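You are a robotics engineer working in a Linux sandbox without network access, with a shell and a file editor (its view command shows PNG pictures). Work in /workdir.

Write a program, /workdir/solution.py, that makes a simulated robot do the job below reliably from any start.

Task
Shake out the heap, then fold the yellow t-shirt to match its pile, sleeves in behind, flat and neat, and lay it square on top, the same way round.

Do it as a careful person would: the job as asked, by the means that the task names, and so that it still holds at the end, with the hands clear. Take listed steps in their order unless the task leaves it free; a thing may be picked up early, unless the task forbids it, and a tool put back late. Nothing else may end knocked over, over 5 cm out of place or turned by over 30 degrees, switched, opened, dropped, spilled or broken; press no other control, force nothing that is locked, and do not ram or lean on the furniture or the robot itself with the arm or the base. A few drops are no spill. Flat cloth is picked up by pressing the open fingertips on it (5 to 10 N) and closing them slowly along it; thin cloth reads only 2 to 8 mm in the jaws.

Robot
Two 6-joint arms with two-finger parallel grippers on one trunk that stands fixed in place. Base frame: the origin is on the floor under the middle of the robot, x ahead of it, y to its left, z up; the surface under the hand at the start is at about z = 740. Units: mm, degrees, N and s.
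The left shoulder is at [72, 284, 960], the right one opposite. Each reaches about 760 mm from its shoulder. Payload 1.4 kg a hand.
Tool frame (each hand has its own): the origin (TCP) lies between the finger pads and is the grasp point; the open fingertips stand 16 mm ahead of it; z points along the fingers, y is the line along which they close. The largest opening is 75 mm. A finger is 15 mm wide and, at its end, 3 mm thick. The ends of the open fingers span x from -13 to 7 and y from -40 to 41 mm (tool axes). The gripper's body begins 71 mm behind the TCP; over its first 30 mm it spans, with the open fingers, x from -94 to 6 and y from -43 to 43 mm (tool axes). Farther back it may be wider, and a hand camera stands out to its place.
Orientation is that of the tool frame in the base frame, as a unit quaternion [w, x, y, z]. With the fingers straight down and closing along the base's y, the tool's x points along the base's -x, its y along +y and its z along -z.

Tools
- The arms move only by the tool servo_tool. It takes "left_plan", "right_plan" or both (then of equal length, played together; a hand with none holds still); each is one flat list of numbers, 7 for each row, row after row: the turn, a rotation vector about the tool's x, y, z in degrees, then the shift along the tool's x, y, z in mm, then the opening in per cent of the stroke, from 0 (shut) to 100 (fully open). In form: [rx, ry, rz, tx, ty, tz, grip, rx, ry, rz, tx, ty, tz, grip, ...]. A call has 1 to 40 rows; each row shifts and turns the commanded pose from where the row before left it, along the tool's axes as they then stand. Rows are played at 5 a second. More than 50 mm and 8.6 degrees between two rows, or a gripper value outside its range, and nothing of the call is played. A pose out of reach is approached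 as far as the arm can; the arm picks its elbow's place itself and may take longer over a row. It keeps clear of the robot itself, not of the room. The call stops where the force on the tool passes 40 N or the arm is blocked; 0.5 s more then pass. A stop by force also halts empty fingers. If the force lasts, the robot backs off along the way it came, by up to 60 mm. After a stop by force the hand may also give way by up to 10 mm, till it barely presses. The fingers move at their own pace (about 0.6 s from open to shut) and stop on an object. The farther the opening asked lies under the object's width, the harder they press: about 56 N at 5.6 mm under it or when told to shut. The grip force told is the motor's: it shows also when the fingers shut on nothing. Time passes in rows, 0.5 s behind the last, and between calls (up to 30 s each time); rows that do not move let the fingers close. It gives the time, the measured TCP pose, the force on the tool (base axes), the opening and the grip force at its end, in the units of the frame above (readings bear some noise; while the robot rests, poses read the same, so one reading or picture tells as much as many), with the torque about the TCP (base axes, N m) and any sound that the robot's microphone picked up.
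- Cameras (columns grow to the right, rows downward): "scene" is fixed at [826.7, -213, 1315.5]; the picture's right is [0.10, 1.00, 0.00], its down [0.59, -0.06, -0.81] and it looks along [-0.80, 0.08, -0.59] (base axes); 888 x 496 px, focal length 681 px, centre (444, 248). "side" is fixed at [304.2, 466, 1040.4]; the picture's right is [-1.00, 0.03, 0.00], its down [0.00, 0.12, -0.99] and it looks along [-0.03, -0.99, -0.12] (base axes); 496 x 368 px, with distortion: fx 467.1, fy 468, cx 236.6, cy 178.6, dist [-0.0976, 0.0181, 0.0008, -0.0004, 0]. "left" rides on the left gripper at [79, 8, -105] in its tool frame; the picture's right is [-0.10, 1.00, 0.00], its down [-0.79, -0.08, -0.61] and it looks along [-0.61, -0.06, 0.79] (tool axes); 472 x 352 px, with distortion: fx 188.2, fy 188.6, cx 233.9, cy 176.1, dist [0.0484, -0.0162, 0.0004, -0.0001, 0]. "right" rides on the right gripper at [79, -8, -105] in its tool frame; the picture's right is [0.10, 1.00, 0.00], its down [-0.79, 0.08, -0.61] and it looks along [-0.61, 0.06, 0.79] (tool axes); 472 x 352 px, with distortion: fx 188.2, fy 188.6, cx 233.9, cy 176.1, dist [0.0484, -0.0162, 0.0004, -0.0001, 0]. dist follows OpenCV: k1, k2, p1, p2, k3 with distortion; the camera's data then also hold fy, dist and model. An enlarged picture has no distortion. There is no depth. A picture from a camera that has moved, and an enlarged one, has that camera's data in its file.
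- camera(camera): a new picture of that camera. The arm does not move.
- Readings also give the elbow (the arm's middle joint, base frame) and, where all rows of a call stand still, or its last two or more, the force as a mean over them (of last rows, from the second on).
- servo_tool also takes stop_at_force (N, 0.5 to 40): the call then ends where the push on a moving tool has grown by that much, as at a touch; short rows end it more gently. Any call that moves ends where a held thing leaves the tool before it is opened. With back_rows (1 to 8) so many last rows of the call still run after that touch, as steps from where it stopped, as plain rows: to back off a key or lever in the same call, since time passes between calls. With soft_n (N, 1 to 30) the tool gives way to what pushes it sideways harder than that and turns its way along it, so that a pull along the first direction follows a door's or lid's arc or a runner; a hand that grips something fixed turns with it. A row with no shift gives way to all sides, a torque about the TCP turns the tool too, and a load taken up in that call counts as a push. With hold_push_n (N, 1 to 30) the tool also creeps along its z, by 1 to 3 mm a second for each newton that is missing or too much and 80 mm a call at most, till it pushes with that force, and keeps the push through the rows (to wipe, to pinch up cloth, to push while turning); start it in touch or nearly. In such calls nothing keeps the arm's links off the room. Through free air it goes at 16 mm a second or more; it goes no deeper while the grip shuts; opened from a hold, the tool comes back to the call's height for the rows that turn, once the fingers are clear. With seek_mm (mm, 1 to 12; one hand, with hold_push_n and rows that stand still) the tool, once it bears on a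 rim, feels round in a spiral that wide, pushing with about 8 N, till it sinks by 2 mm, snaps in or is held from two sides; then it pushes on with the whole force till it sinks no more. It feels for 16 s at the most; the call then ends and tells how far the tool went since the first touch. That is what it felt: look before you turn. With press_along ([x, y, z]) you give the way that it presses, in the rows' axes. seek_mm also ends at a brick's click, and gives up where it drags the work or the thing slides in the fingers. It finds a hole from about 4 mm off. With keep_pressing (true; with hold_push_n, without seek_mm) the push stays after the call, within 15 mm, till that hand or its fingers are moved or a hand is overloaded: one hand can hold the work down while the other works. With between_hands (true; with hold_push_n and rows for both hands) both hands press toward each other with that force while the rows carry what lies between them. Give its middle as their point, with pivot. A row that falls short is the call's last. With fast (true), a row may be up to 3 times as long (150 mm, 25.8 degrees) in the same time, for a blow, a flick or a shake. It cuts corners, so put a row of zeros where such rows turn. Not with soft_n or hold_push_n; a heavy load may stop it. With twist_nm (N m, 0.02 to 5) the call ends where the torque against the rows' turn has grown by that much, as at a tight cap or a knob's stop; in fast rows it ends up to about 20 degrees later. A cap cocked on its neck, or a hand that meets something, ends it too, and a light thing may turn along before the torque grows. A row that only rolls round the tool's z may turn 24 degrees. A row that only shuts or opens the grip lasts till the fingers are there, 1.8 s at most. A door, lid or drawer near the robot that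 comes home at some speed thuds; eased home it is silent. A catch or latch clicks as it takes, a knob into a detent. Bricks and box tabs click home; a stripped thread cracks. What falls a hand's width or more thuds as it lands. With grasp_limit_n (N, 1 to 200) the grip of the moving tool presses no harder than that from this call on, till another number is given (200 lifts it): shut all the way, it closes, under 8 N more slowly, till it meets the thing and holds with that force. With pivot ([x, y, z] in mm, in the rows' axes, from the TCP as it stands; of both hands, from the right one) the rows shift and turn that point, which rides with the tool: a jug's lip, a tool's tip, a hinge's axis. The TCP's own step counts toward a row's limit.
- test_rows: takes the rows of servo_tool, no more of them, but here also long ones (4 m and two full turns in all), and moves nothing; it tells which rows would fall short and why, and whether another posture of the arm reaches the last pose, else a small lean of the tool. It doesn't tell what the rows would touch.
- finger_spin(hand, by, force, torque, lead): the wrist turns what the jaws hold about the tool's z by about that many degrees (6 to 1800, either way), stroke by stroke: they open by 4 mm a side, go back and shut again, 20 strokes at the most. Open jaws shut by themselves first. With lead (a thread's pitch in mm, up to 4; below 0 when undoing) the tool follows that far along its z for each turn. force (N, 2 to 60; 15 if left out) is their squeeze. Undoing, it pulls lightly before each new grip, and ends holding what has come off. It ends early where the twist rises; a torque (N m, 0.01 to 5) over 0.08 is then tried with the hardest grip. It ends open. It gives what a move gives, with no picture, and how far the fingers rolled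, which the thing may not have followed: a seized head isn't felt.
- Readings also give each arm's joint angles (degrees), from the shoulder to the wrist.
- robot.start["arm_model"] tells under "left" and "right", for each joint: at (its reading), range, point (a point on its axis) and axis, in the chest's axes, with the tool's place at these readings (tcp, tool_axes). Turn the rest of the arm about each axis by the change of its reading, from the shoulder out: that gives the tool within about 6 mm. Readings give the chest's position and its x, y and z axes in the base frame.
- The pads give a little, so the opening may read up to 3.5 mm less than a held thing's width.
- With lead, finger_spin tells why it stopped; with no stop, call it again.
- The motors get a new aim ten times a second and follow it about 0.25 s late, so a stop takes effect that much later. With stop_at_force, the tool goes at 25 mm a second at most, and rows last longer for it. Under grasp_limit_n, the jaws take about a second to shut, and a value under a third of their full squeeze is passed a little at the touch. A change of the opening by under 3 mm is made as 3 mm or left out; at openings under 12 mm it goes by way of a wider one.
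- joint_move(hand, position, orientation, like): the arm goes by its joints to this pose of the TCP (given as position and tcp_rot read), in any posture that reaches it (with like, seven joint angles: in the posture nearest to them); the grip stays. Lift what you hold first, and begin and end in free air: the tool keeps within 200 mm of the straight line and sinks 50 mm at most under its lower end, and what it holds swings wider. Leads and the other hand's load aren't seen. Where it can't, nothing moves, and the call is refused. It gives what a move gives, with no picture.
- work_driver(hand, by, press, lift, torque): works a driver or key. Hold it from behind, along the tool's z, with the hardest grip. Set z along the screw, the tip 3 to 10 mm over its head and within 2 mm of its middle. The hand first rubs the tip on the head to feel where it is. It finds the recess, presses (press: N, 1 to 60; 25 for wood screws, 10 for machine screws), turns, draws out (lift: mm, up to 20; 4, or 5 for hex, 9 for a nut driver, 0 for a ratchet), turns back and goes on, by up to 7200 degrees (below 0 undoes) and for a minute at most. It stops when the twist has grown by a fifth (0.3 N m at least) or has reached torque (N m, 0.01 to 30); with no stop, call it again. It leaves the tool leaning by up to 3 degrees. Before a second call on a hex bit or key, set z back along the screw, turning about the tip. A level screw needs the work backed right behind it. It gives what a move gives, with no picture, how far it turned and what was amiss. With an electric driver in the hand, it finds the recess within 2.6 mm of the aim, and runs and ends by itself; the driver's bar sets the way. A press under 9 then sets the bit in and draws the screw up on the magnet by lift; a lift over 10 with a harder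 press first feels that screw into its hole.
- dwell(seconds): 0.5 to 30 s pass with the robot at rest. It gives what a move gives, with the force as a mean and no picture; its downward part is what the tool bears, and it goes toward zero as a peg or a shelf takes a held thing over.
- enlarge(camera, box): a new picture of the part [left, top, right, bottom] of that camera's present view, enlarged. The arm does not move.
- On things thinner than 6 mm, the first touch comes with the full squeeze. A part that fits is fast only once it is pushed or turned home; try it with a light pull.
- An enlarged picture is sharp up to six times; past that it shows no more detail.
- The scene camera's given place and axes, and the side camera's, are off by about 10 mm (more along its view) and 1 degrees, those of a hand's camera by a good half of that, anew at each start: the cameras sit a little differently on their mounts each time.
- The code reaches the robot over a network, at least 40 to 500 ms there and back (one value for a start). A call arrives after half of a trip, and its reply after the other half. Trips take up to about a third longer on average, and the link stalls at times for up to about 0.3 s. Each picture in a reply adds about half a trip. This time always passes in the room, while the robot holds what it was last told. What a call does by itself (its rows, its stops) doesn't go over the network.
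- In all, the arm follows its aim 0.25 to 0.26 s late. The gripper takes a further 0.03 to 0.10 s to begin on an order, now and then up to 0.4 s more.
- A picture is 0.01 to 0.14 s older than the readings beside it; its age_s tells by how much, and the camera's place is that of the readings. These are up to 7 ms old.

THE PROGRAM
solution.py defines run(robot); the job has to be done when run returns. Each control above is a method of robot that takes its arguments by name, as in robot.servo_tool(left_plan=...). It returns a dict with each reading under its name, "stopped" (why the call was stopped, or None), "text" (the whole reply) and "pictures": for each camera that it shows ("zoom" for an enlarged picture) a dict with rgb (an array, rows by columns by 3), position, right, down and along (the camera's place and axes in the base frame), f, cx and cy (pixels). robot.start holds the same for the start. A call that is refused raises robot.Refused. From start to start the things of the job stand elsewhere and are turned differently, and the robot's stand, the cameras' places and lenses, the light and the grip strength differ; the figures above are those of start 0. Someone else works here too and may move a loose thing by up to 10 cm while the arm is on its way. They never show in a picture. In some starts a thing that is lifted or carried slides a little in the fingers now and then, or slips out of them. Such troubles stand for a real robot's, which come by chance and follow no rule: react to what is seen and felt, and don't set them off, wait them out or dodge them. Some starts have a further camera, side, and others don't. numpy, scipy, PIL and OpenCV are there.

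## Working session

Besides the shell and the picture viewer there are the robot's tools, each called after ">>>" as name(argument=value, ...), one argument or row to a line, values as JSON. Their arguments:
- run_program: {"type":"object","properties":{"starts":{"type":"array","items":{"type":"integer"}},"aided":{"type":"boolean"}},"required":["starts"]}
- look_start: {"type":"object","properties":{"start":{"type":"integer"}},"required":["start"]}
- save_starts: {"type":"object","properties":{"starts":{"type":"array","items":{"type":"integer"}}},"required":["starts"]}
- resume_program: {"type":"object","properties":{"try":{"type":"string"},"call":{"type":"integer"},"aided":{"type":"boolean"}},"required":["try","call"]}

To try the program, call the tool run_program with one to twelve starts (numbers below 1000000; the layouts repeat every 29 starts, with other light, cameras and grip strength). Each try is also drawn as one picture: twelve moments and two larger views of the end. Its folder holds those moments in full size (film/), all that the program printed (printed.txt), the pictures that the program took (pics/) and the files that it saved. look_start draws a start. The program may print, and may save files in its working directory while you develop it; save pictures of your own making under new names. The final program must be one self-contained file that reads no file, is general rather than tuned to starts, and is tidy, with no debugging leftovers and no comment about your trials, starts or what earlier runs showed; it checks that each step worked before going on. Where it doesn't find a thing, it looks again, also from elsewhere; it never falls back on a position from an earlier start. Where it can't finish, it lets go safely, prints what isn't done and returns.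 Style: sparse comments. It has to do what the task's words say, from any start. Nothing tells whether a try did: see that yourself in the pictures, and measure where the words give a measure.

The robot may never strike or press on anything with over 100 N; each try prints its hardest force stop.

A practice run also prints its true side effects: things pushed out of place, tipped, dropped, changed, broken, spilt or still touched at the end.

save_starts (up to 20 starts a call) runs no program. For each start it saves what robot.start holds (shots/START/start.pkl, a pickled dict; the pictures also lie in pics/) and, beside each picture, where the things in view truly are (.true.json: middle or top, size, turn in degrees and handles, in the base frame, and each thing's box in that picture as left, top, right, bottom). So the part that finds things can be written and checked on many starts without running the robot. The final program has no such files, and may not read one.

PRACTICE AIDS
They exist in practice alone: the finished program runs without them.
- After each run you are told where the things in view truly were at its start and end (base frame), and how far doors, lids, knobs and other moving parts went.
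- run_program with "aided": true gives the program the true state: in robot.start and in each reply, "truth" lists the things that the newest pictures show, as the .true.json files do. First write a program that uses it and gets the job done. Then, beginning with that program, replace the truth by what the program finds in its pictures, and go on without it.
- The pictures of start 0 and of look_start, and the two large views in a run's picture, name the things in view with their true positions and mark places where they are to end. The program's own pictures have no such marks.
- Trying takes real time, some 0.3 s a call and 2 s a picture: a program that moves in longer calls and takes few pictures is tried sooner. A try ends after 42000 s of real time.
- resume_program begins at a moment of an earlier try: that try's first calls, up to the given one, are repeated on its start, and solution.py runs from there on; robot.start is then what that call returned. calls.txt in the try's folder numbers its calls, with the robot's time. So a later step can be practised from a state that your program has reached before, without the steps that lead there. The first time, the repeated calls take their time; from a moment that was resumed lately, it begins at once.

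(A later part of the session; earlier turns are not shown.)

```bash
cd /workdir/dev && cat p_hands.py p_rig.py
```

```text
# ---------------------------------------------------------------- handling cloth

def tool_axes(closing, tilt=(0.0, 0.0)):
    """Fingers down and closing along a heading, then tilted by a horizontal vector of degrees."""
    return turned(np.r_[-left_of(tilt), 0]) @ rot(UP, closing - 90) @ rot(Y, 180)


SPAN, FLIP = 425.0, 25.0
Grip = namedtuple("Grip", "xy normal scoop tolerance turn", defaults=(0, 30.0, 0.0))
Bite = namedtuple("Bite", "p R opening shift scoop")


class Hands(Rig):
    shift, level = {}, 40.0

    def level_poses(self, hand, p, closings):
        """Poses at p with both fingertips level, for each closing heading and tilt, and how awkward each one is."""
        closing, tilt = (a.ravel() for a in np.meshgrid(closings, np.arange(-64, 65, 4.0), indexing="ij"))
        R = rot(UP, closing - 90) @ rot(Y, 180 - tilt)
        p = p + np.outer(7.5 * np.abs(np.sin(np.radians(tilt))), UP)
        roll = inverse(hand, p, R)[0][5]
        good = reachable(hand, p, R, self.front) & (slack(hand, p - 20 * UP, R) > 3) & (slack(hand, p + 50 * UP, R) > 3) & (abs(roll) < 104)
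        cost = (tilt / 35) ** 2 + (roll / 200) ** 2 + (np.maximum(BEAM + 70 - (p + R @ BULK[0])[:, 0], 0) / 30) ** 2
        return p, R, closing, roll, np.where(good, cost, np.inf)

    def pinch_poses(self, hand, grip):
        """Level poses that close along the grip's normal or near it and leave room to turn."""
        p, R, closing, roll, cost = self.level_poses(hand, at(grip.xy), heading(grip.normal) + np.arange(0, 360, 7.5))
        return p, R, cost + (wrap(closing - heading(grip.normal), 180) / grip.tolerance) ** 2 + (np.maximum(abs(roll - grip.turn) - 105, 0) / 30) ** 2

    def poses_like(self, hand, wanted, first, last):
        """Poses at last whose stance also reaches first, and how far each one is from the wanted axes."""
        stances = np.mgrid[-32:73:8, -48:49:8, -104:105:13].reshape(3, -1)
        before, R = (axes_of(hand, p, stances) for p in (first, last))
        parts = last + BULK @ np.swapaxes(R, 1, 2)
        grazing = (sample(grown(self.clutter, 35), parts[..., :2]) > 0) & (parts[..., 2] < TABLE + 120)
        good = reachable(hand, first, before, self.front) & reachable(hand, last, R, self.front) & ~grazing.any(1)
        return np.tile(last, (len(R), 1)), R, np.where(good, np.sum((before - wanted) ** 2 * [1, 3, 1], axis=(1, 2)), np.inf)

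    def choose_poses(self, options):
        """Of each hand's poses, the least awkward ones that keep the arms apart and off the beam."""
        def rated(hand, cost, p, R):
            return cost + (max(0, 14 - beam_gap(skeleton(hand, p, R))) / 9) ** 2, skeleton(hand, p + 40 * UP, R), (p, R)

        ranked = [[rated(h, cost[k], p[k], R[k]) for k in np.argsort(cost)[:200] if np.isfinite(cost[k])] for h, (p, R, cost) in options.items()]
        for option in sorted(itertools.product(*ranked), key=lambda poses: sum(pose[0] for pose in poses)):
            _, arms, poses = zip(*option)
            if len(arms) == 1 or clearance(arms) > 20:
                return dict(zip(options, poses))
        raise OutOfReach("the cloth lies out of reach")

    def bite(self, p, R, normal, scoop, deeper):
        """How to close on the cloth. The inner fingertip stays and pins it; in a scoop the outer one starts on the table beyond its edge."""
        way = R[:2, 1] * np.sign(R[:2, 1] @ normal + 1e-6)
        if not scoop:
            return Bite(p - np.r_[normal * deeper, 0], R, 26.0, -way * 11 * min(1.0, 2 * way @ normal), False)
        rims = [min(54, to_rim(grown(self.mask, 4), p[:2], side * way)) for side in (1, -1)]
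        if sum(rims) <= 60:
            return Bite(p + np.r_[way * (rims[0] - rims[1]) / 2 - normal * deeper, 0], R, sum(rims) + 10, np.zeros(2), True)
        way, outer, inner = way * np.sign(rims[1] - rims[0] + 1), min(*rims, 32) + 4 - deeper, scoop + deeper
        tilted = rot(np.r_[left_of(way), 0], 8 - deeper / 2) @ R
        return Bite(p + np.r_[way * (outer - inner) / 2, 3], tilted, outer + inner, -way * (outer + inner - 5) / 2, True)

    def approach(self, poses, grips, above):
        paths = {}
        for h, (p, stance) in poses.items():
            now, hover = self.target(h)[0], 90 if h == "right" else max(above, 55)
            lifted, over = (np.r_[now[:2], max(now[2], p[2] + hover)], None, None), (p + hover * UP, stance, grips[h])
            paths[h] = [lifted, over if h == "right" else lifted, over, (p + above * UP, None, None)]
        self.go(speed=75, turn=16, **paths)

    def aim(self, hand, p, height):
        """The command that brings the hovering hand over p, by its own camera and its tracking error."""
        shift, agreement = misplacement(self.view(hand), self.mask, p[:2], height)
        lag, self.shift[hand] = self.lag(hand), shift
        self.note("aim", hand, shift, agreement, lag)
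        if agreement < 0.6:
            raise Failed("the cloth is not where it was seen")
        return p + np.r_[shift - lag[:2], 0]

    def depth(self, hand, p, extra):
        """How far below a surface the hand is commanded so as to press on it: the arm is softer the farther it reaches."""
        return np.interp(np.linalg.norm((p - BASE[hand])[:2]), [220, 350, 700], [4, 9 + extra, 24 + extra])

    def pressing(self, hand, p, depth):
        """The command that presses at p; a stretched arm would slide outward."""
        out = (p - BASE[hand])[:2]
        return p - np.r_[unit(out) * min(19, depth * np.interp(np.linalg.norm(out), [420, 560, 700], [0.1, 0.5, 0.62])), depth]

    def press(self, points, extra=0.0):
        """Sets the fingertips down until the soft arm gives way, and tells how deep each hand is then commanded."""
        depth = {h: self.depth(h, p, extra) for h, p in points.items()}
        paths = {h: [(p + 8 * UP, None, None), (self.pressing(h, p, depth[h]), None, None, 3)] for h, p in points.items()}
        for _ in range(4):
            self.go(speed=18, **paths)
            short = [h for h in points if self.lag(h)[2] < min(11, self.depth(h, points[h], 0) + 3) and self.force(h)[2] < 12]
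            if not short:
                break
            depth.update({h: 1.2 * depth[h] + 4 for h in short})
            paths = {h: [(self.pressing(h, p, depth[h]), None, None, 2)] for h, p in points.items()}
        return depth

    def pinch(self, **grips):
        """Takes the cloth at its edge; a hand that misses bites deeper, and at last with both fingertips on it."""
        chosen, empty = self.choose_poses({h: self.pinch_poses(h, grip) for h, grip in grips.items()}), list(grips)
        for deeper in (0, 7, 12):
            self.close_on({h: self.bite(*chosen[h], unit(grips[h].normal), grips[h].scoop * (deeper < 10), deeper) for h in empty})
            empty = [h for h in grips if self.opening(h) < 1.5]
            if not empty:
                return
        raise Failed("the fingers did not catch the cloth")

    def close_on(self, bites):
        width = {h: b.opening / 0.75 for h, b in bites.items()}
        meet = {h: np.r_[b.shift, 0] for h, b in bites.items()}
        camera = min((b.R @ BULK[0])[2] for b in bites.values())
        self.approach({h: (b.p, stance_of(h, b.p, b.R)) for h, b in bites.items()}, width, np.clip(85 - camera, 34, 70))
        points = {h: self.aim(h, b.p, 8 if b.scoop else 3) for h, b in bites.items()}
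        depth = self.press(points, 3)
        self.note("pressed", *points)
        lead = {h: b.scoop * abs(left_of((b.p - BASE[h])[:2]) @ unit(b.shift) / 600) ** 2 for h, b in bites.items()}
        steps = ((0.35, 0.6, 0), (0.7, 1, 2), (1, 0.8, 0), (1, 0.3, 3))
        self.go(**{h: [(self.pressing(h, p + meet[h] * (k + ahead * lead[h]), depth[h] + sink), None, width[h] * max(0, 1 - 1.2 * k))
                       for k, ahead, sink in steps] for h, p in points.items()})
        self.note("closed", *points)
        self.go(**{h: [(p + meet[h] + 12 * UP, None, 0)] for h, p in points.items()})
        self.note("pinched", *points)

    def holding(self, *hands):
        return all(self.opening(h) > 0.6 for h in hands)

    def tilted(self, hand, p, tilt, turn=0.0):
        """The stance at p that keeps the present closing heading, turned, and tilts the fingers."""
        return stance_of(hand, p, tool_axes(self.closing(hand) + turn, tilt))

    def let_go(self, width=36, wipe=22, **away):
        """Opens a little and draws the fingers off, each hand its given way, and up."""
        steps = ((2, 0, 0.6), (6, 0, 1), (wipe, 3, 1), (32, 20, 1), (56 - wipe, 70, 1))
        self.go(**{h: [(self.target(h)[0] + np.r_[way * a, b], None, width * c) for a, b, c in steps] for h, way in away.items()})

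    def closing(self, hand):
        R = axes_of(hand, *self.target(hand))
        upright = turned(np.degrees(np.arccos(-R[2, 2])) * unit(np.cross(R[:, 2], -UP))) @ R
        return heading(upright[:2, 1])

    def upright(self, hand, p, closing, most=20):
        """A stance with the fingers down; the left hand leans away from the right arm when it comes near."""
        stance = stance_of(hand, p, tool_axes(closing))
        if hand == "right":
            return stance
        return 30, np.interp(p[:2] @ self.along, [-40, 100], [-25, 0]), np.clip(stance[2], -30, most)

    def pair(self, points, turn):
        """Poses for both hands close together, leaning apart as far as they must."""
        inward = unit((points["left"] - points["right"])[:2])
        for lean in range(0, 40, 4):
            stances = {"left": np.add(self.upright("left", points["left"], self.closing("left") + turn, 100), (lean, 0, 0)),
                       "right": self.tilted("right", points["right"], inward * lean, turn)}
            poses = {h: within_reach(h, points[h], stances[h], self.front) for h in BASE}
            if gap({h: (p, axes_of(h, p, stance)) for h, (p, stance) in poses.items()}) > 16:
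                break
        return {h: (*pose, None) for h, pose in poses.items()}

    def take_line(self):
        """Notes how far apart the hands hold the cloth and how they stand to the line between them."""
        line = (self.position("right") - self.position("left"))[:2]
        self.apart = np.linalg.norm(line)
        self.twist = {h: self.closing(h) - heading(line) for h in BASE}

    def line(self, middle, height, across):
        """Both hands holding the cloth along across, which points from the left hand to the right."""
        points = {h: at(middle + side * across * self.apart / 2, height) for h, side in zip(BASE, (-1, 1))}
        return {h: (p, self.upright(h, p, heading(across) + self.twist[h]), None) for h, p in points.items()}

    def both(self, rows):
        return {h: [row[h] for row in rows] for h in BASE}

    def stretch(self, middle, height, across, step):
        """Draws the hands apart until the cloth holds them back."""
        while self.apart < SPAN:
            self.apart = min(self.apart + step, SPAN)
            self.go(**self.both([self.line(middle, height, across)]))
            span = np.linalg.norm(self.position("left") - self.position("right"))
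            self.note("stretch", self.apart, span)
            if np.linalg.norm(self.target("left")[0] - self.target("right")[0]) > span + 16 or not self.holding(*BASE):
                self.apart = span + 2
                break

    def clear_left(self):
        p = self.target("left")[0]
        self.go(speed=90, turn=18, left=[(0.5 * (p + PARKED["left"]) + 30 * UP, (25, 0, 0), None), (PARKED["left"], (10, 0, 0), 100)])

    def turn_over(self, outward, goal, arch, floor=13):
        """Carries the edge in the right hand over to goal in an arch, turning the hand as the cloth turns."""
        start = self.position("right")[:2]
        turn = np.clip(-2 * wrap(self.closing("right") - heading(outward), 180), -60, 60)
        height = arch * np.linalg.norm(goal - start) / 2
        points = [at(start + (goal - start) * (1 - np.cos(a)) / 2, floor + max(0, height - floor + 3) * np.sin(a)) for a in np.radians([40, 70, 100, 130, 160, 180])]
        self.go(speed=35, turn=14, right=[(p, self.tilted("right", p, outward * 40 * k, turn * k), None) for p, k in zip(points, (0.1, 0.3, 0.55, 0.8, 1, 1))])
        self.note("folded", "right")
        self.let_go(right=-outward)

    def turn_over_with_both(self, down, pull, goals):
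        """Lifts the edge in both hands, draws the cloth back by pull, and carries the edge over to the goals."""
        flip = rot(np.r_[left_of(down), 0], FLIP)
        ends = self.choose_poses({h: self.poses_like(h, flip @ axes_of(h, *self.target(h)), at(goals[h], 20), at(goals[h] + 62 * down, 40)) for h in BASE})
        paths = {}
        for h, (end, R) in ends.items():
            start, stance = self.position(h)[:2] + pull, self.target(h)[1]
            way, change = goals[h] - start, stance_of(h, end, R) - stance
            paths[h] = [(at(start + 16 * down - back, 62), None, None) for back in (pull, 0)]
            for a in np.radians([65, 95, 125, 150, 168, 180]):
                share = (1 - np.cos(a)) / 2
                paths[h].append((at(start + way * share, 20 + (0.37 * way @ down - 20) * np.sin(a)), stance + change * share, None))
        self.go(speed=32, **paths)
        self.note("halved", *BASE)
        self.let_go(26, left=1.8 * down, right=1.8 * down)
        self.clear_left()

    def slide(self, start, goal, closing, turn, height=4.0, extra=3.0):
        """Presses the open fingertips on cloth and slides it over the table, turning it."""
        closings = np.arange(0, 360, 5.0)
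        steps = [self.level_poses("right", at(start + (goal - start) * k, height), closings + turn * k) for k in np.linspace(0, 1, 7)]
        costs = np.array([cost.reshape(len(closings), -1) for *_, cost in steps])
        rolls = np.take_along_axis(np.array([step[3] for step in steps]).reshape(costs.shape), costs.argmin(2)[..., None], 2)[..., 0]
        totals = costs.min(2).sum(0) + (wrap(closings - closing, 180) / 15) ** 2 + np.where(np.abs(np.diff(rolls, axis=0)).max(0) > 90, np.inf, 0)
        if np.isinf(totals.min()):
            raise OutOfReach("the cloth cannot be slid that far")
        picks = totals.argmin() * costs.shape[2] + costs[:, totals.argmin()].argmin(1)
        poses = [(p[k], stance_of("right", p[k], R[k])) for (p, R, *_), k in zip(steps, picks)]
        self.approach({"right": poses[0]}, {"right": 100}, 30)
        lag = self.lag("right") * [1, 1, 0]
        depth = self.press({"right": poses[0][0] - lag}, extra)["right"]
        self.note("pressed", "right")
        depths = depth * np.array([self.depth("right", p, extra) for p, _ in poses]) / self.depth("right", poses[0][0], extra)
        self.go(speed=22, turn=8, right=[(self.pressing("right", p, d), stance, None) for (p, stance), d in zip(poses[1:], depths[1:])])
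        self.go(right=[(self.target("right")[0] + np.r_[goal - self.position("right")[:2], 0], None, None)])
        self.note("slid", "right")
        self.go(right=[(at(goal, height + 15), None, None), (at(goal, height + 90), None, None)])

    def rise(self, *hands):
        low = [h for h in hands if self.target(h)[0][2] < TABLE + 110]
        if low:
            self.go(**{h: [(at(self.target(h)[0], 150), None, None)] for h in low})

    def draw(self, start, goal):
        """Draws the pile by the flat of a finger, pressing hard enough for all its shirts to come along, and feels its height."""
        out = start - BASE["right"][:2]
        p, way = at(start - unit(out) * np.clip(np.linalg.norm(out) - 705, 5, 50), self.level), np.r_[goal - start, 0]
        self.rise("right")
        self.go(right=[(p + 80 * UP, (58, 0, 90), 0), (p + 20 * UP, None, None)])
        self.press({"right": p}, 34)
        self.note("on pile", "right")
        end = self.position("right") + way + 6 * UP
        self.go(speed=16, right=[(self.target("right")[0] + way, None, None)])
        self.go(speed=16, right=[(self.target("right")[0] + (end - self.position("right")) * [1, 1, 0], None, None)])
        self.note("drawn", "right")
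        self.go(right=[(end + 12 * UP, None, None), (end + 110 * UP, (30, 0, 45), 100)])
        self.level = end[2] - TABLE

    def shunt(self, points):
        """Pushes along the table with the shut fingertips, through points with the way they face, and backs off."""
        roll = np.copysign(90, np.mean([wrap(heading(facing) - radial("right", xy)) for xy, facing in points]))

        def pose(xy, facing, short, height):
            reach = np.linalg.norm(xy - BASE["right"][:2])
            side = np.interp(reach, [520, 680], [26, 3]) * np.sin(np.radians(heading(facing) - radial("right", xy)))
            return at(xy - short * facing, height), (np.interp(reach, [450, 700], [32, 58]), side, roll), 0

        self.rise("right")
        self.go(right=[pose(*points[0], 50, 130), pose(*points[0], 42, 36)])
        self.go(speed=16, right=[pose(*points[0], 38, 12), pose(*points[0], 26, 7)])
        self.note("behind", "right")
        lag = self.lag("right")
        points = [(xy - lag[:2], facing) for xy, facing in points]
        with suppress(Stopped):
            self.go(speed=14, turn=5, guard=14, right=[pose(*point, 0, 5.5 - 0.8 * lag[2]) for point in points])
        self.note("pushed", "right")
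        end = min(points, key=lambda point: np.linalg.norm(point[0] - self.position("right")[:2]))[1]
        self.go(right=[pose(self.target("right")[0][:2], end, *back) for back in ((30, 12), (60, 60), (80, 150))])

    def survey(self, xy, near=-190, far=170):
        """Views from above of the table around xy."""
        head, radius = radial("right", xy), np.linalg.norm(xy - BASE["right"][:2])
        radii = np.clip(np.linspace(radius + near + 30, radius + far - 110, 3 if far - near > 300 else 2), 220, 500)
        self.rise("right")
        return [self.look("right", polar("right", head, r, 1000), (0, 0, 0)) for r in radii]

    def inspect(self, xy):
        """Two views of a small thing, from its left and from its right."""
        distance = np.linalg.norm(xy - BASE["right"][:2])
        radius, spread = np.interp(distance, [270, 460, 790], [190, 370, 540]), np.degrees(85 / distance)
        self.rise("right")
        return [self.look("right", polar("right", radial("right", xy) + side * spread, radius, 1000), (0, 0, 0)) for side in (-1, 1)]

    def note(self, *what):
        pass


# ---------------------------------------------------------------- moving

BULK = np.array([[82.0, 0, -121], [9, -30, -87], [9, 30, -87], [-80, -30, -90], [-80, 30, -90]])
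LEANS = np.array([1.5 * k * sign for k in range(70) for sign in (1, -1)])
BEAM = 175.0
SPHERES = np.array([[-41.0, 0, -140], [-41, 0, -105], [0, 0, -55], [0, 0, -12], [75, 0, -121], [30, 0, -121]])
RADII = np.r_[63, 63, 76, [63.0] * 21, 58, 58, 32, 24, 30, 28]


def reachable(hand, p, R, front=None):
    """Whether the arm takes these poses with its camera and body clear of the table and of the beam that bears the arms."""
    parts = np.asarray(p)[..., None, :] + BULK @ np.swapaxes(R, -1, -2)
    clear = parts[..., 2] > min(TABLE, np.min(p[..., 2])) + 18
    if front is not None:
        clear |= parts[..., :2] @ front[:2] < front[2] - 35
    clear &= (parts[..., 0] > BEAM) | (parts[..., 2] > 930)
    return (slack(hand, p, R) >= 3) & clear.all(-1)


def lean_for(hand, p, stance, front):
    """The stance, leaning as nearly as it does, in which the arm reaches p; None if there is none."""
    leans = np.clip(stance[0] + LEANS, -50, 100)
    for most in (108, 90):
        side, roll = np.clip(stance[1:], [-75, -most], [75, most])
        good = reachable(hand, p, axes_of(hand, p, (leans, side, roll)), front)
        if good.any():
            return np.array([leans[good.argmax()], side, roll])


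def within_reach(hand, p, stance, front):
    """The nearest pose that the arm reaches: first by leaning the tool, then by falling short."""
    p = np.array(p, float)
    for _ in range(80):
        found = lean_for(hand, p, stance, front)
        if found is not None:
            return p, found
        out = p - BASE[hand]
        p = p + 4 * (X if p[0] < BEAM + 40 else unit(out) * np.sign(400 - np.linalg.norm(out)))
    raise Failed("a pose lies out of reach")


def skeleton(hand, p, R):
    """The middles of spheres that cover the arm and the hand."""
    q = inverse(hand, p, R)[0]
    M = rot(UP, q[0])
    joints = [BASE[hand] - 70 * UP, BASE[hand] + 20 * M[:, 0]]
    for angle, link in zip(q[1:4], LINKS):
        M = M @ rot(Y, angle)
        joints.append(joints[-1] + M @ link)
    return np.vstack([*np.linspace(joints[:-1], joints[1:], 6), p + SPHERES @ R.T])


def clearance(arms):
    return (cdist(*arms) - RADII - RADII[:, None]).min()


def beam_gap(arm):
    gaps = np.hypot(*np.maximum(arm[:, ::2] - [BEAM - 5, 840], 0).T) - RADII
    return gaps[arm[:, 0] > 100].min()


def gap(poses):
    return clearance([skeleton(h, *poses[h]) for h in BASE])


def polar(hand, head, radius, z):
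    return np.r_[BASE[hand][:2] + radius * toward(head), z]


class Rig:
    def __init__(self, robot):
        self.robot, self.last = robot, robot.start
        self.cal = {h: Calibration(h) for h in BASE}
        self.front = None
        self.command = {h: self.reading(h) for h in BASE}
        self.grip = {h: min(100.0, robot.start[h + "_opening"] / 0.75) for h in BASE}

    def reading(self, hand):
        w, x, y, z = self.last[hand + "_tcp_rot"]
        R = Rotation.from_quat([x, y, z, w]).as_matrix()
        return self.last[hand + "_position"] + R @ TCP_TO_TIP, R

    def position(self, hand):
        return self.cal[hand].true_pose(*self.reading(hand))[0]

    def target(self, hand):
        p, R = self.cal[hand].true_pose(*self.command[hand])
        return p, stance_of(hand, p, R)

    def lag(self, hand):
        return self.position(hand) - self.target(hand)[0]

    def force(self, hand):
        return np.array(self.last[hand + "_ft_force"], float)

    def opening(self, hand):
        return self.last[hand + "_opening"]

    def plan(self, paths, speed, turn):
        """Pose and grip of each hand, step by step. A path's points are (position, stance, grip); None keeps the one before."""
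        now, steps = {h: np.r_[(*self.target(h), self.grip[h])] for h in paths}, []
        for points in zip(*paths.values()):
            ends = {}
            for h, (p, stance, grip, *_) in zip(paths, points):
                p, stance = within_reach(h, now[h][:3] if p is None else p, now[h][3:6] if stance is None else stance, self.front)
                ends[h] = np.r_[p, stance, now[h][6] if grip is None else grip]
            count = max([1, *points[0][3:]] + [np.linalg.norm((ends[h] - now[h])[:3]) / speed for h in paths]
                        + [(np.linalg.norm((ends[h] - now[h])[3:6])) / turn for h in paths])
            for k in np.linspace(0, 1, int(np.ceil(count - 0.05)) + 1)[1:]:
                steps.append({})
                for h in paths:
                    state = now[h] + k * (ends[h] - now[h])
                    p, stance = within_reach(h, state[:3], state[3:6], self.front)
                    steps[-1][h] = self.cal[h].read_pose(p, axes_of(h, p, stance)), state[6]
                if gap({**self.command, **{h: pose for h, (pose, _) in steps[-1].items()}}) < min(-25, gap(self.command) - 5):
                    raise Stopped("the arms would come too close")
            now = ends
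        return steps

    def rows(self, steps):
        """The steps split as finely as the robot asks, and the servo rows for as many as one call takes."""
        now, fine, rows = dict(self.command), [], {h: [] for h in steps[0]}
        for step in steps:
            moves = {h: (p - now[h][0], rotvec(now[h][1].T @ R)) for h, ((p, R), _) in step.items()}
            parts = 1 + int(np.max(np.linalg.norm(list(moves.values()), axis=2) / [140, 25]))
            for _ in range(parts):
                for h, move in moves.items():
                    (p, R), (shift, spin) = now[h], np.divide(move, parts)
                    rows[h].append([*spin, *(R.T @ shift + TCP_TO_TIP - turned(spin) @ TCP_TO_TIP), step[h][1]])
                    now[h] = p + shift, R @ turned(spin)
                fine.append({h: (now[h], step[h][1]) for h in step})
        return fine, {h + "_plan": np.ravel(r[:40]).tolist() for h, r in rows.items()}

    def possible(self, **paths):
        try:
            return "fall short" not in self.robot.test_rows(**self.rows(self.plan(paths, 110.0, 24.0))[1])["text"]
        except (Failed, self.robot.Refused):
            return False

    def go(self, speed=60.0, turn=12.0, guard=None, **paths):
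        """Moves one or both hands; raises Stopped if the motion is cut short."""
        steps = self.plan(paths, speed, turn)
        while steps:
            steps, plans = self.rows(steps)
            rows = np.reshape(list(plans.values()), (-1, 7))
            fast = np.linalg.norm(rows[:, :3], axis=1).max() > 8.5 or np.linalg.norm(rows[:, 3:6], axis=1).max() > 49
            self.last = self.robot.servo_tool(fast=bool(fast), **plans, **({"stop_at_force": guard} if guard else {}))
            short = re.search(r"as far as the arm can: row (\d+).*short by ([\d.]+) mm", self.last["text"])
            done = min(int(short.group(1)) if short else 40, len(steps))
            for h, (pose, grip) in steps[done - 1].items():
                self.command[h], self.grip[h] = pose, grip
            if why := self.last["stopped"]:
                for h in paths:
                    self.grip[h] = 0.0 if self.opening(h) < 12 else min(100.0, self.opening(h) / 0.75)
                    self.settle(h)
                raise Stopped(why)
            for h in re.findall(r"(left|right) hand out of reach", self.last["text"]):
                self.settle(h)
            if short and float(short.group(2)) > 20:
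                raise Stopped("a pose was out of reach")
            steps = steps[done:]

    def settle(self, hand):
        """Commands the pose in which the hand stands, since after a motion was cut short the command is not known."""
        self.command[hand] = self.reading(hand)
        with suppress(self.robot.Refused):
            self.last = self.robot.joint_move(hand=hand, position=self.last[hand + "_position"], orientation=self.last[hand + "_tcp_rot"],
                                              like=self.last[hand + "_joint angles"])

    def view(self, hand):
        return self.cal[hand].correct(View(self.robot.camera(camera=hand)["pictures"][hand], hand))

    def look(self, hand, p, stance):
        self.go(**{hand: [(p, stance, 100), (None, None, None)]})
        return self.view(hand)

    def park(self, hand):
        self.go(**{hand: [(PARKED[hand], (10, 0, 0), 100)]})

    def calibrate(self):
        self.park("left")
        views = [self.look("right", polar("right", *pose[:3]), pose[3:]) for pose in SURVEY["right"]]
        self.park("right")
        views += [self.look("left", polar("left", *pose[:3]), pose[3:]) for pose in SURVEY["left"]]
        self.park("left")
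        self.fit = calibrate(self.cal, views)
        return views


PARKED = {"left": np.array([310.0, 290.0, 985.0]), "right": np.array([280.0, -400.0, 995.0])}
# heading, radius, height; lean, side lean, roll
SURVEY = {
    "right": [(-30, 230, 985, 0, 0, 0), (-25, 330, 995, 5, 15, -50), (-22, 465, 955, 10, 20, -95), (-8, 545, 935, 25, 0, -60),
              (5, 570, 965, 35, -15, 0), (22, 485, 985, 22, -15, 50), (25, 365, 995, 10, -25, 95), (10, 265, 1025, 10, 0, 45),
              (0, 310, 1125, 32, 0, 0), (15, 175, 965, 15, 20, -20), (-15, 205, 925, 10, -20, 25), (0, 325, 925, -15, 0, 0)],
    "left": [(-45, 385, 985, 15, 0, 0), (-42, 525, 965, 25, -20, 60), (-48, 590, 965, 35, -10, 100), (-55, 610, 950, 40, 10, 10),
             (-62, 550, 975, 28, 20, -50), (-62, 445, 1035, 25, 10, -95), (-55, 410, 1115, 38, -15, -20), (-52, 485, 895, 15, 0, 25)],
}
```

```bash
cd /workdir/dev && cat p_geo.py p_see.py
```

```text
import copy
import itertools
import re
from collections import namedtuple
from contextlib import suppress

import cv2
import numpy as np
from scipy import ndimage
from scipy.optimize import least_squares, minimize
from scipy.spatial.distance import cdist
from scipy.spatial.transform import Rotation

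TABLE = 740.0
X, Y, UP = np.eye(3)
BASE = {"left": np.array([60.0, 300.0, 960.0]), "right": np.array([60.0, -300.0, 960.0])}
UPPER, FORE, ELBOW_KINK = 264.0, 252.2, 13.76
LINKS = np.array([[0, 0, UPPER], [-60.0, 0, 245.0], [0, 0, 74.0]])
# A hand's position is the point between its fingertips; all offsets are in tool axes.
TCP_TO_TIP = np.array([-3.0, 0.0, 16.0])
WRIST_TO_TIP = np.array([41.0, 0.0, 182.4])
FINGERTIPS = np.array([[7.3, -40.0, 0.0], [7.3, 40.0, 0.0]])


class Failed(Exception):
    pass


class Stopped(Failed):
    pass


class OutOfReach(Failed):
    pass


# ---------------------------------------------------------------- geometry

def unit(v):
    v = np.asarray(v, float)
    return v / (np.linalg.norm(v) + 1e-12)


def rot(axis, deg):
    if np.ndim(deg):
        return turned(np.outer(deg, unit(axis)))
    return cv2.Rodrigues(unit(axis) * np.radians(deg))[0]


def rotvec(R):
    return np.degrees(Rotation.from_matrix(R).as_rotvec())


def turned(deg):
    return Rotation.from_rotvec(np.radians(deg)).as_matrix()


def heading(v):
    return np.degrees(np.arctan2(v[1], v[0]))


def toward(deg):
    return np.array([np.cos(np.radians(deg)), np.sin(np.radians(deg))])


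def wrap(deg, period=360.0):
    return (deg + period / 2) % period - period / 2


def left_of(v):
    return np.array([-v[1], v[0]])


def at(xy, height=0.0):
    return np.array([xy[0], xy[1], TABLE + height])


def radial(hand, p):
    return heading(np.asarray(p[:2]) - BASE[hand][:2])


def axes_of(hand, p, stance):
    """Tool axes for a stance: (lean outward from straight down, lean sideways, roll)."""
    lean, side, roll = stance
    return rot(UP, radial(hand, p)) @ rot(Y, 180 - lean) @ rot(X, -side) @ rot(UP, roll)


def stance_of(hand, p, R):
    M = rot(UP, -radial(hand, p)) @ R
    lean = np.degrees(np.arctan2(M[0, 2], -M[2, 2]))
    return np.array([lean, np.degrees(np.arcsin(np.clip(M[1, 2], -1, 1))), np.degrees(np.arctan2(M[1, 0], M[1, 1]))])


def forward(hand, q):
    R = rot(UP, q[0])
    p = BASE[hand] + R @ [20.0, 0, 0]
    for angle, link in zip(q[1:4], LINKS):
        R = R @ rot(Y, angle)
        p = p + R @ link
    R = R @ rot(X, -q[4]) @ rot(UP, q[5])
    return p + R @ WRIST_TO_TIP, R


def inverse(hand, p, R):
    """Joint angles for a pose (or many), and by how many mm the arm could still stretch."""
    wx, wy, wz = (p - R @ WRIST_TO_TIP - BASE[hand]).T
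    base = np.arctan2(wy, wx)
    x, y, up = np.moveaxis(R, (-2, -1), (0, 1))
    out, across = x * np.cos(base) + y * np.sin(base), y * np.cos(base) - x * np.sin(base)
    pitch = np.arctan2(out[2], up[2]) % (2 * np.pi)
    r = np.hypot(wx, wy) - 20 - 74 * np.sin(pitch)
    h = wz - 74 * np.cos(pitch)
    d = np.hypot(r, h)
    bend = np.arccos(np.clip((d * d - UPPER ** 2 - FORE ** 2) / (2 * UPPER * FORE), -1, 1))
    shoulder = np.arctan2(r, h) - np.arctan2(FORE * np.sin(bend), UPPER + FORE * np.cos(bend))
    elbow = bend + np.radians(ELBOW_KINK)
    unrolled = out * np.cos(pitch) - up * np.sin(pitch)
    wrist = pitch - shoulder - elbow, np.arcsin(np.clip(across[2], -1, 1)), np.arctan2(-unrolled[1], unrolled[0])
    return np.degrees([base, shoulder, elbow, *wrist]), UPPER + FORE - d


def slack(hand, p, R):
    """Margin to the nearest limit of reach or of a joint; negative when out of reach."""
    q, spare = inverse(hand, p, R)
    return np.min([0.7 * spare, 118 - q[1], q[1] + 55, 155 - q[2], 88 - abs(q[3]), 88 - abs(q[4]), 116 - abs(q[5])], axis=0)


# ---------------------------------------------------------------- cameras

def orthonormal(M):
    u, _, vt = np.linalg.svd(M)
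    return u @ vt


def nominal_mount(hand):
    s = 1.0 if hand == "left" else -1.0
    axes = np.array([[-0.0995 * s, 0.995, 0.0], [-0.787, -0.079 * s, -0.612], [-0.609, -0.061 * s, 0.791]])
    return np.array([82.0, 7.5 * s, -121.0]), orthonormal(axes.T)


class View:
    def __init__(self, picture, hand):
        self.hand = hand
        self.rgb = np.ascontiguousarray(picture["rgb"])
        self.K = np.array([[picture["f"], 0, picture["cx"]], [0, picture.get("fy", picture["f"]), picture["cy"]], [0, 0, 1.0]])
        self.dist = np.zeros(5) if picture.get("dist") is None else np.asarray(picture["dist"], float)
        self.p = np.asarray(picture["position"], float)
        self.R = orthonormal(np.column_stack([picture["right"], picture["down"], picture["along"]]))
        place, axes = nominal_mount(hand)
        tool = self.R @ axes.T
        self.q = inverse(hand, self.p - tool @ place, tool)[0]

    def project(self, points):
        c = (np.asarray(points, float) - self.p) @ self.R
        z = np.maximum(c[..., 2], 1e-6)
        x, y = c[..., 0] / z, c[..., 1] / z
        r2 = x * x + y * y
        k1, k2, p1, p2 = self.dist[:4]
        s = 1 + k1 * r2 + k2 * r2 * r2
        u = self.K[0, 0] * (x * s + 2 * p1 * x * y + p2 * (r2 + 2 * x * x)) + self.K[0, 2]
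        v = self.K[1, 1] * (y * s + p1 * (r2 + 2 * y * y) + 2 * p2 * x * y) + self.K[1, 2]
        return np.where((r2 < 2.6)[..., None], np.stack([u, v], -1), -1000.0)

    def bearings(self, pixels):
        xy = cv2.undistortPoints(np.asarray(pixels, float).reshape(-1, 1, 2), self.K, self.dist).reshape(-1, 2)
        b = np.column_stack([xy, np.ones(len(xy))])
        return b / np.linalg.norm(b, axis=1, keepdims=True)

    def on_plane(self, pixels, height=0.0):
        rays = self.bearings(pixels) @ self.R.T if len(pixels) else np.zeros((0, 3))
        return self.p[:2] + rays[:, :2] * ((TABLE + height - self.p[2]) / np.minimum(rays[:, 2:], -1e-3))


class Calibration:
    """Joint offsets, sag under gravity and the camera's seat, found from the hand's own pictures."""

    SPREAD = np.r_[1.5, 0.03, 0.8, 1.8, 1.5, 3.5, [7.0] * 3, [0.4] * 3, 0.02, [0.15] * 3]
    MEAN = np.r_[np.zeros(14), 0.6, -0.55]

    def __init__(self, hand):
        self.hand = hand
        self.x = self.MEAN.copy()
        self.clear = self.colour = None

    def error(self, q):
        s, e, w, yaw = np.radians(q[1:5])
        hand = np.sin(s + e + w) * np.cos(yaw)
        fore = np.sin(s + e - 0.24) + 0.4 * hand
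        load = np.array([np.sin(s) + 0.7 * fore, fore, hand, -np.cos(s + e + w) * np.sin(yaw)])
        return self.x[:6] + np.r_[0.0, self.x[12:] * load, 0.0]

    def true_pose(self, p, R):
        q = inverse(self.hand, p, R)[0]
        return forward(self.hand, q + self.error(q))

    def read_pose(self, p, R):
        q = inverse(self.hand, p, R)[0]
        return forward(self.hand, q - self.error(q))

    def mount(self):
        place, axes = nominal_mount(self.hand)
        return place + self.x[6:9], turned(self.x[9:12]) @ axes

    def correct(self, view):
        p, R = forward(self.hand, view.q + self.error(view.q))
        place, axes = self.mount()
        view.p, view.R, view.clear, view.colour = p + R @ place, R @ axes, self.clear, self.colour
        return view


def calibrate(cals, views):
    """Fits both arms at once so that their pictures agree; the right arm's base defines the frame."""
    tips = {}
    for hand, cal in cals.items():
        own = [v for v in views if v.hand == hand]
        gripper = gripper_mask(own)
        cal.clear = ndimage.binary_erosion(~gripper, iterations=4)
        cal.colour = table_colour(own, cal.clear)
        tips[hand] = own[0].bearings(fingertips(gripper))
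    i, j, a, b = matches(views, cals)

    def residuals(x):
        rest = [x[len(x) // 2] * 50]
        for (hand, cal), part in zip(cals.items(), np.split(x, 2)):
            cal.x = part
            place, axes = cal.mount()
            rest += [*np.cross(FINGERTIPS - place, tips[hand] @ axes.T).ravel() * 3, *(part - cal.MEAN) / cal.SPREAD * 3]
        for v in views:
            cals[v.hand].correct(v)
        P, R = np.array([v.p for v in views]), np.array([v.R for v in views])
        ra, rb = np.einsum("nij,nj->ni", R[i], a), np.einsum("nij,nj->ni", R[j], b)
        na, nb = np.cross(P[i] - P[j], ra), np.cross(P[i] - P[j], rb)
        return 190 * np.sum(na * rb, 1) / np.sqrt(np.sum(na * na + nb * nb, 1) + 1), rest

    x = np.tile(Calibration.MEAN, 2)
    for scale in (4.0, 1.5, 0.7):
        def robust(x):
            off, rest = residuals(x)
            return np.r_[np.sign(off) * scale * np.sqrt(np.log1p((off / scale) ** 2)), rest]
        x = least_squares(robust, x, x_scale=np.tile(Calibration.SPREAD, 2), max_nfev=8).x
    return np.percentile(np.abs(residuals(x)[0]), 40)


def gripper_mask(views):
    """The hand's own parts: what is dark in all the views and joins the lower edge, but not the upper third."""
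    light = np.percentile([cv2.GaussianBlur(v.rgb, (3, 3), 0).max(2) for v in views], 85, axis=0)
    h, w = light.shape
    own, room = np.percentile(light[-h // 4:, w // 3:-w // 3], 35), np.percentile(light[:h // 3], 30)
    for share in (0.48, 0.4, 0.32, 0.24, 0.16):
        labels, _ = ndimage.label(light < own + share * (room - own))
        mask = ndimage.binary_fill_holes(labels == np.bincount(labels[-h // 5:, w // 3:-w // 3].ravel())[1:].argmax() + 1)
        if not mask[:h // 3].any():
            apart = np.abs(np.diff(fingertips(mask), axis=0))[0]
            if 0.42 < apart[0] / views[0].K[0, 0] < 0.75 and 0.03 < apart[1] / apart[0] < 0.15:
                return mask
    raise Failed("a hand camera does not show its fingers")


def fingertips(gripper):
    top = np.where(gripper.any(0), gripper.argmax(0), len(gripper))
    middle = int(np.mean(np.nonzero(top < top.min() + 60)))
    tips = []
    for side in (np.arange(middle), np.arange(middle, len(top))):
        row = top[side].min()
        tips.append([side[top[side] <= row + 2].mean(), row - 1.0])
    return np.array(tips)


def matches(views, cals):
    sift = cv2.SIFT_create(1200, contrastThreshold=0.008)
    found = []
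    for v in views:
        points, d = sift.detectAndCompute(cv2.cvtColor(v.rgb, cv2.COLOR_RGB2GRAY), cals[v.hand].clear.astype(np.uint8))
        found.append((v.bearings(np.array([k.pt for k in points]) - 0.25), np.sqrt(d / d.sum(1, keepdims=True))))
    pairs = []
    for i, (bi, di) in enumerate(found):
        for j, (bj, dj) in enumerate(found[:i]):
            m = np.array([(a.queryIdx, a.trainIdx) for a, b in cv2.BFMatcher().knnMatch(di, dj, k=2) if a.distance < 0.78 * b.distance])
            if len(m) < 12:
                continue
            a, b = bi[m[:, 0]], bj[m[:, 1]]
            _, good = cv2.findEssentialMat(a[:, :2] / a[:, 2:], b[:, :2] / b[:, 2:], np.eye(3), cv2.RANSAC, 0.999, 1 / 190)
            if good is not None and good.sum() >= 10:
                keep = np.nonzero(good.ravel())[0]
                keep = keep[::1 + len(keep) // 50]
                pairs += [(i, j, a[k], b[k]) for k in keep]
    if len(pairs) < 100:
        raise Failed("too few landmarks to calibrate the hand camera")
    return [np.array(column) for column in zip(*pairs)]


# ---------------------------------------------------------------- seeing

CELL = 2.0
ORIGIN = np.array([-40.0, -880.0])
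GRID = ORIGIN + CELL * np.stack(np.meshgrid(np.arange(540), np.arange(560), indexing="ij"), -1)


def chroma(rgb):
    logs = np.log(cv2.GaussianBlur(rgb.astype(np.float32), (0, 0), 0.8) + 4)
    return logs[..., :2] - logs[..., 1:]


def table_colour(views, clear):
    tints = np.vstack([chroma(v.rgb)[clear][::7] for v in views])
    colour = np.median(tints[tints[:, 0] < np.percentile(tints[:, 0], 20)], axis=0)
    for _ in range(4):
        colour = tints[np.linalg.norm(tints - colour, axis=1) < 0.06].mean(0)
    return colour


def classes(view):
    """Per pixel, from 0 to 1: yellow cloth, bare table, red print, blue print."""
    a, b = np.moveaxis(chroma(view.rgb) - view.colour, -1, 0)
    soft = lambda x: np.clip(0.5 + x / 0.08, 0, 1)
    yellow = soft(np.minimum.reduce([a - 0.19, b - 0.05, 0.32 + 0.6 * b - a]))
    table = soft(np.minimum(0.15 - a, b + 0.12))
    return np.dstack([yellow, table, soft(a - 0.62 - 0.7 * np.maximum(b, 0)), soft(np.minimum(-0.27 - b, 0.45 - a))]).astype(np.float32)


def disc(mm):
    size = 2 * int(mm / CELL) + 1
    return cv2.getStructuringElement(cv2.MORPH_ELLIPSE, (size, size))


def grown(mask, mm):
    return (cv2.dilate if mm > 0 else cv2.erode)(mask.astype(np.uint8), disc(abs(mm))) > 0


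def pieces(mask, least=1500.0):
    labels, count = ndimage.label(mask)
    areas = np.bincount(labels.ravel())[1:] * CELL ** 2
    return [labels == k + 1 for k in np.argsort(-areas) if areas[k] >= least]


def sample(field, points):
    cells = np.moveaxis((np.asarray(points, float) - ORIGIN) / CELL, -1, 0)
    return ndimage.map_coordinates(field.astype(np.float32), cells.reshape(2, -1), order=1, mode="nearest").reshape(cells.shape[1:])


def outline(mask):
    contours, _ = cv2.findContours(mask.astype(np.uint8), cv2.RETR_EXTERNAL, cv2.CHAIN_APPROX_NONE)
    return ORIGIN + CELL * max(contours, key=len)[:, 0, ::-1]


def inside(polygon):
    cells = ((np.asarray(polygon) - ORIGIN) / CELL)[:, ::-1]
    return cv2.fillPoly(np.zeros(GRID.shape[:2], np.uint8), [np.round(cells * 8).astype(np.int32)], 1, shift=3) > 0


class TopView:
    """The views drawn onto a level plane. Cloth is what no good view sees as bare table."""

    def __init__(self, views, height=3.0):
        plane = np.dstack([GRID, np.full(GRID.shape[:2], TABLE + height)]).astype(np.float32)
        layers, steep = [], []
        for v in views:
            u, w = np.moveaxis(v.project(plane).astype(np.float32), -1, 0)
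            layers.append(cv2.remap(np.dstack([classes(v), v.rgb]), u, w, cv2.INTER_LINEAR))
            ray = plane - v.p
            span = np.linalg.norm(ray, axis=-1)
            steep.append(cv2.remap(v.clear.astype(np.uint8), u, w, cv2.INTER_NEAREST) * (ray[..., 2] / span) ** 2 * 400 / span)
        layers, steep = np.array(layers), np.array(steep, np.float32)
        weight = (steep / (steep.max(0) + 1e-6)) ** 8
        blend = np.einsum("vij,vijc->ijc", weight, layers) / (weight.sum(0)[..., None] + 1e-6)
        self.quality = steep.max(0)
        self.rgb = blend[..., 4:]
        good = steep > 0.3 * self.quality
        self.table = np.max(layers[..., 1] * good, axis=0) > 0.5
        self.surely_table = np.sum((layers[..., 1] > 0.5) * good, axis=0) > 0.8 * good.sum(0)
        self.yellow, self.red, self.blue = (blend[..., k] > 0.5 for k in (0, 2, 3))
        body = grown(grown((self.yellow | self.blue | self.red) & ~self.table, -3), 3)
        self.cloth = ndimage.binary_fill_holes(grown(grown(body, 6), -6)) & ~self.table


def patch(view, xy, reach, height):
    """The square of a level plane around xy as a view shows it (1 for cloth, -1 for table, else 0), and its points."""
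    points = ORIGIN + CELL * (np.stack(np.mgrid[-reach:reach + 1, -reach:reach + 1], -1) + np.round((xy - ORIGIN) / CELL))
    u, w = np.moveaxis(view.project(np.dstack([points, np.full(points.shape[:2], TABLE + height)])).astype(np.float32), -1, 0)
    kinds = classes(view)
    lit = view.rgb.max(2) > 0.25 * np.percentile(view.rgb, 90)
    return cv2.remap((kinds[..., 0] - kinds[..., 1]) * lit, u, w, cv2.INTER_LINEAR), points


def best_shift(score, cost):
    search = len(score) // 2
    shifts = CELL * np.stack(np.mgrid[-search:search + 1, -search:search + 1], -1)
    best = np.unravel_index(np.argmax(score - (shifts ** 2).sum(-1) * cost), score.shape)
    return shifts[best], score[best]


def misplacement(view, mask, xy, height=3.0):
    """How far the cloth near xy, as a close view shows it, lies from where it was mapped, and how well the two then agree."""
    seen, points = patch(view, xy, 39, height)
    seen = seen[11:-11, 11:-11]
    shift, score = best_shift(cv2.matchTemplate(2 * sample(mask, points) - 1, seen, cv2.TM_CCORR) / (np.abs(seen).sum() + 50), 1e-4)
    return -shift, score


def align(views, mask):
    """Shifts a row of views so that each shows the edges of the flat cloth where its neighbour does."""
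    layers, shifts = [], [np.zeros(2)]
    for v in views:
        seen, points = patch(v, GRID[mask].mean(0), 150, 3)
        layers.append(seen * (np.linalg.norm(points - v.p[:2], axis=-1) < v.p[2] - TABLE))
    near = sample(grown(mask, 24), points)
    for first, second in zip(layers, layers[1:]):
        weight = near * abs(second) * grown(grown(abs(first) > 0.5, 8), -28)
        score = -cv2.matchTemplate(first, second[10:-10, 10:-10], cv2.TM_SQDIFF, mask=weight[10:-10, 10:-10])
        shifts.append(shifts[-1] + best_shift(score, 0.4)[0])
    for v, shift in zip(views, shifts - np.mean(shifts, axis=0)):
        v.p = v.p + np.r_[shift, 0]


def to_rim(mask, xy, way):
    steps = np.arange(0, 100, 1.0)
    return steps[np.r_[sample(mask, xy + np.outer(steps[:-1], way)) < 0.5, True].argmax()]


def from_rim(mask, xy, way, depth):
    return xy + way * (to_rim(mask, xy, way) - depth)


def extreme(points, direction, depth=23.0):
    """The middle of the cloth that lies farthest along a direction."""
    reach = points @ unit(direction)
    tip = points[reach.argmax()]
    return points[(reach > reach.max() - depth) & (np.linalg.norm(points - tip, axis=1) < 100)].mean(0)


def distances(mask):
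    """Signed distance to the mask's edge, positive outside."""
    inner, outer = (cv2.distanceTransform(m.astype(np.uint8), cv2.DIST_L2, 5) for m in (mask, ~mask))
    return CELL * np.where(mask, 0.5 - inner, outer - 0.5)


# Half the outline of a flat t-shirt: across from its middle, and down from beside the neck.
HALF = np.array([(0, 15), (30, 12), (48, 0), (125, 38), (230, 100), (176, 168), (145, 152), (145, 390), (0, 390)], float)
EDGES = ("neck", "neck", "shoulder", "sleeve", "sleeve", "sleeve", "side", "hem")
HEM = HALF[7]
TRACE = [(name, sign, p * [sign, 1]) for sign in (1, -1) for name, a, b in zip(EDGES, HALF, HALF[1:])
         for p in np.linspace(a, b, int(np.linalg.norm(b - a) / 12) + 1, endpoint=False)]
PART, SIDE, POINTS = (np.array(column) for column in zip(*TRACE))


class Shape:
    """A flat t-shirt's place on the table."""

    def __init__(self, neck, down):
        self.neck, self.down, self.across = np.asarray(neck, float), unit(down), left_of(unit(down))

    def place(self, points):
        return self.neck + np.asarray(points, float) @ [self.across, self.down]

    def local(self, points):
        return (points - self.neck) @ np.transpose([self.across, self.down])

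    def misfit(self, points):
        return np.minimum(np.abs(self.off[points]), 20).sum() / max(1, points.sum())

    def area(self):
        return inside(self.place(np.vstack([HALF, HALF[::-1] * [-1, 1]])))


def fit_shirt(mask, axis):
    """The flat t-shirt, lying roughly along that heading, whose outline follows the mask best."""
    field, middle = distances(mask), np.array([0.0, 190.0])
    weight = np.where(PART == "sleeve", 0.5, 1.0)
    centres = GRID[mask].mean(0) + np.mgrid[-72:73:12, -72:73:12].reshape(2, -1).T

    def cost(centres, angle, limit):
        shape = Shape((0, 0), toward(angle))
        off = np.abs(sample(field, centres[:, None] + shape.place(POINTS - middle)))
        return np.minimum(off, limit) @ weight / weight.sum()

    angles = axis + np.r_[-36:37:6, 144:217:6]
    coarse = np.array([cost(centres, angle, 30) for angle in angles])
    starts = np.argsort(coarse.min(1))[:6]
    best = min((minimize(lambda x: cost(x[None, :2], x[2], 20)[0], x, method="Nelder-Mead",
                         options=dict(initial_simplex=x + np.vstack([np.zeros(3), np.diag([6, 6, 3])]), xatol=0.3, fatol=0.02))
                for x in (np.r_[centres[coarse[k].argmin()], angles[k]] for k in starts)), key=lambda r: r.fun)
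    shape = Shape(best.x[:2] - toward(best.x[2]) * middle[1], toward(best.x[2]))
    shape.off, shape.share = sample(field, shape.place(POINTS)), mask.sum() / shape.area().sum()
    shape.error = shape.misfit(SIDE != 0) + 30 * (mask & ~shape.area()).sum() / mask.sum()
    shape.flat = shape.misfit(PART != "sleeve") < 7 and shape.share > 0.88
    return shape


def refit(shape, mask, sides):
    """The shape followed by its neck, its hem and the sides that still lie open."""
    field, points = distances(mask), POINTS[(abs(POINTS[:, 0]) < 66) | np.isin(SIDE, sides)]
    weight = np.where(points[:, 1] < 20, 4, 1)
    moved = lambda x: Shape(shape.neck + x[:2], toward(heading(shape.down) + x[2]))
    best = minimize(lambda x: np.minimum(np.abs(sample(field, moved(x).place(points))), 20) @ weight / weight.sum(), np.zeros(3), method="Nelder-Mead",
                    options=dict(initial_simplex=np.vstack([np.zeros(3), np.diag([8, 8, 3])]), xatol=0.3, fatol=0.02))
    return moved(best.x)


def front_edge(surface):
    """The table's edge that faces the robot, as a unit normal into the table and its distance."""
    rim = outline(surface)
    best = 0
    for angle in np.arange(-80, 80, 0.5):
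        into = toward(angle)
        facing = rim[(sample(surface, rim + 25 * into) > 0.5) & (sample(surface, rim - 25 * into) < 0.5)]
        counts = np.convolve(np.histogram(facing @ into, np.arange(150, 600, 2))[0], np.ones(4), "same")
        if counts.max() > best:
            best, points = counts.max(), facing[np.abs(facing @ into - 150 - 2 * counts.argmax()) < 6]
    normal = np.linalg.svd(points - points.mean(0), full_matrices=False)[2][1]
    normal *= np.sign(normal @ points[0])
    return np.r_[normal, np.mean(points @ normal)]


class Box:
    """A folded shirt's outline: its middle, the way its collar points, its width and its length."""

    def __init__(self, mask, collar):
        rim = outline(mask)
        angle = cv2.minAreaRect(rim.astype(np.float32))[2]
        self.collar = toward(heading(collar) + wrap(angle - heading(collar), 90))
        self.across = left_of(self.collar)
        low, high = np.percentile(rim @ np.transpose([self.across, self.collar]), [6, 94], axis=0)
        self.middle = (low + high) / 2 @ [self.across, self.collar]
        self.size = high - low
        self.fill = mask.sum() * CELL ** 2 / np.prod(self.size)

    def place(self, across, along):
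        return self.middle + across * self.across + along * self.collar

    def moved(self, middle, turn):
        box = copy.copy(self)
        box.middle, box.collar = middle, toward(heading(self.collar) + turn)
        box.across = left_of(box.collar)
        return box

    def turn_to(self, other):
        return wrap(heading(other.collar) - heading(self.collar))

    def between(self, other, k):
        return self.moved(self.middle + k * (other.middle - self.middle), k * self.turn_to(other))


def nearest(masks, xy):
    if not masks:
        raise Failed("no yellow cloth is to be seen")
    return min(masks, key=lambda m: np.linalg.norm(GRID[m].mean(0) - xy))


def measure(views, near, height, collar=None):
    """The outline of a flat stack of cloth: what covers both the table and the plane of its top."""
    low, top = TopView(views, 0.2 * height), TopView(views, 0.8 * height)
    mask = nearest(pieces(grown(grown(low.cloth & top.cloth, -8), 8), 12000), near)
    red, blue = (GRID[layer & mask] for layer in (top.red, top.blue))
    if collar is None:
        if min(len(red), len(blue)) < 20:
            raise Failed("the print on the pile is not to be seen")
        collar = left_of(np.linalg.svd(blue - blue.mean(0), full_matrices=False)[2][0])
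        collar *= np.sign(collar @ (red.mean(0) - blue.mean(0)))
    box = Box(mask, collar)
    box.mask, box.red, box.hidden = mask, red, GRID[grown(mask, 8) & (top.quality == 0)]
    return box
```

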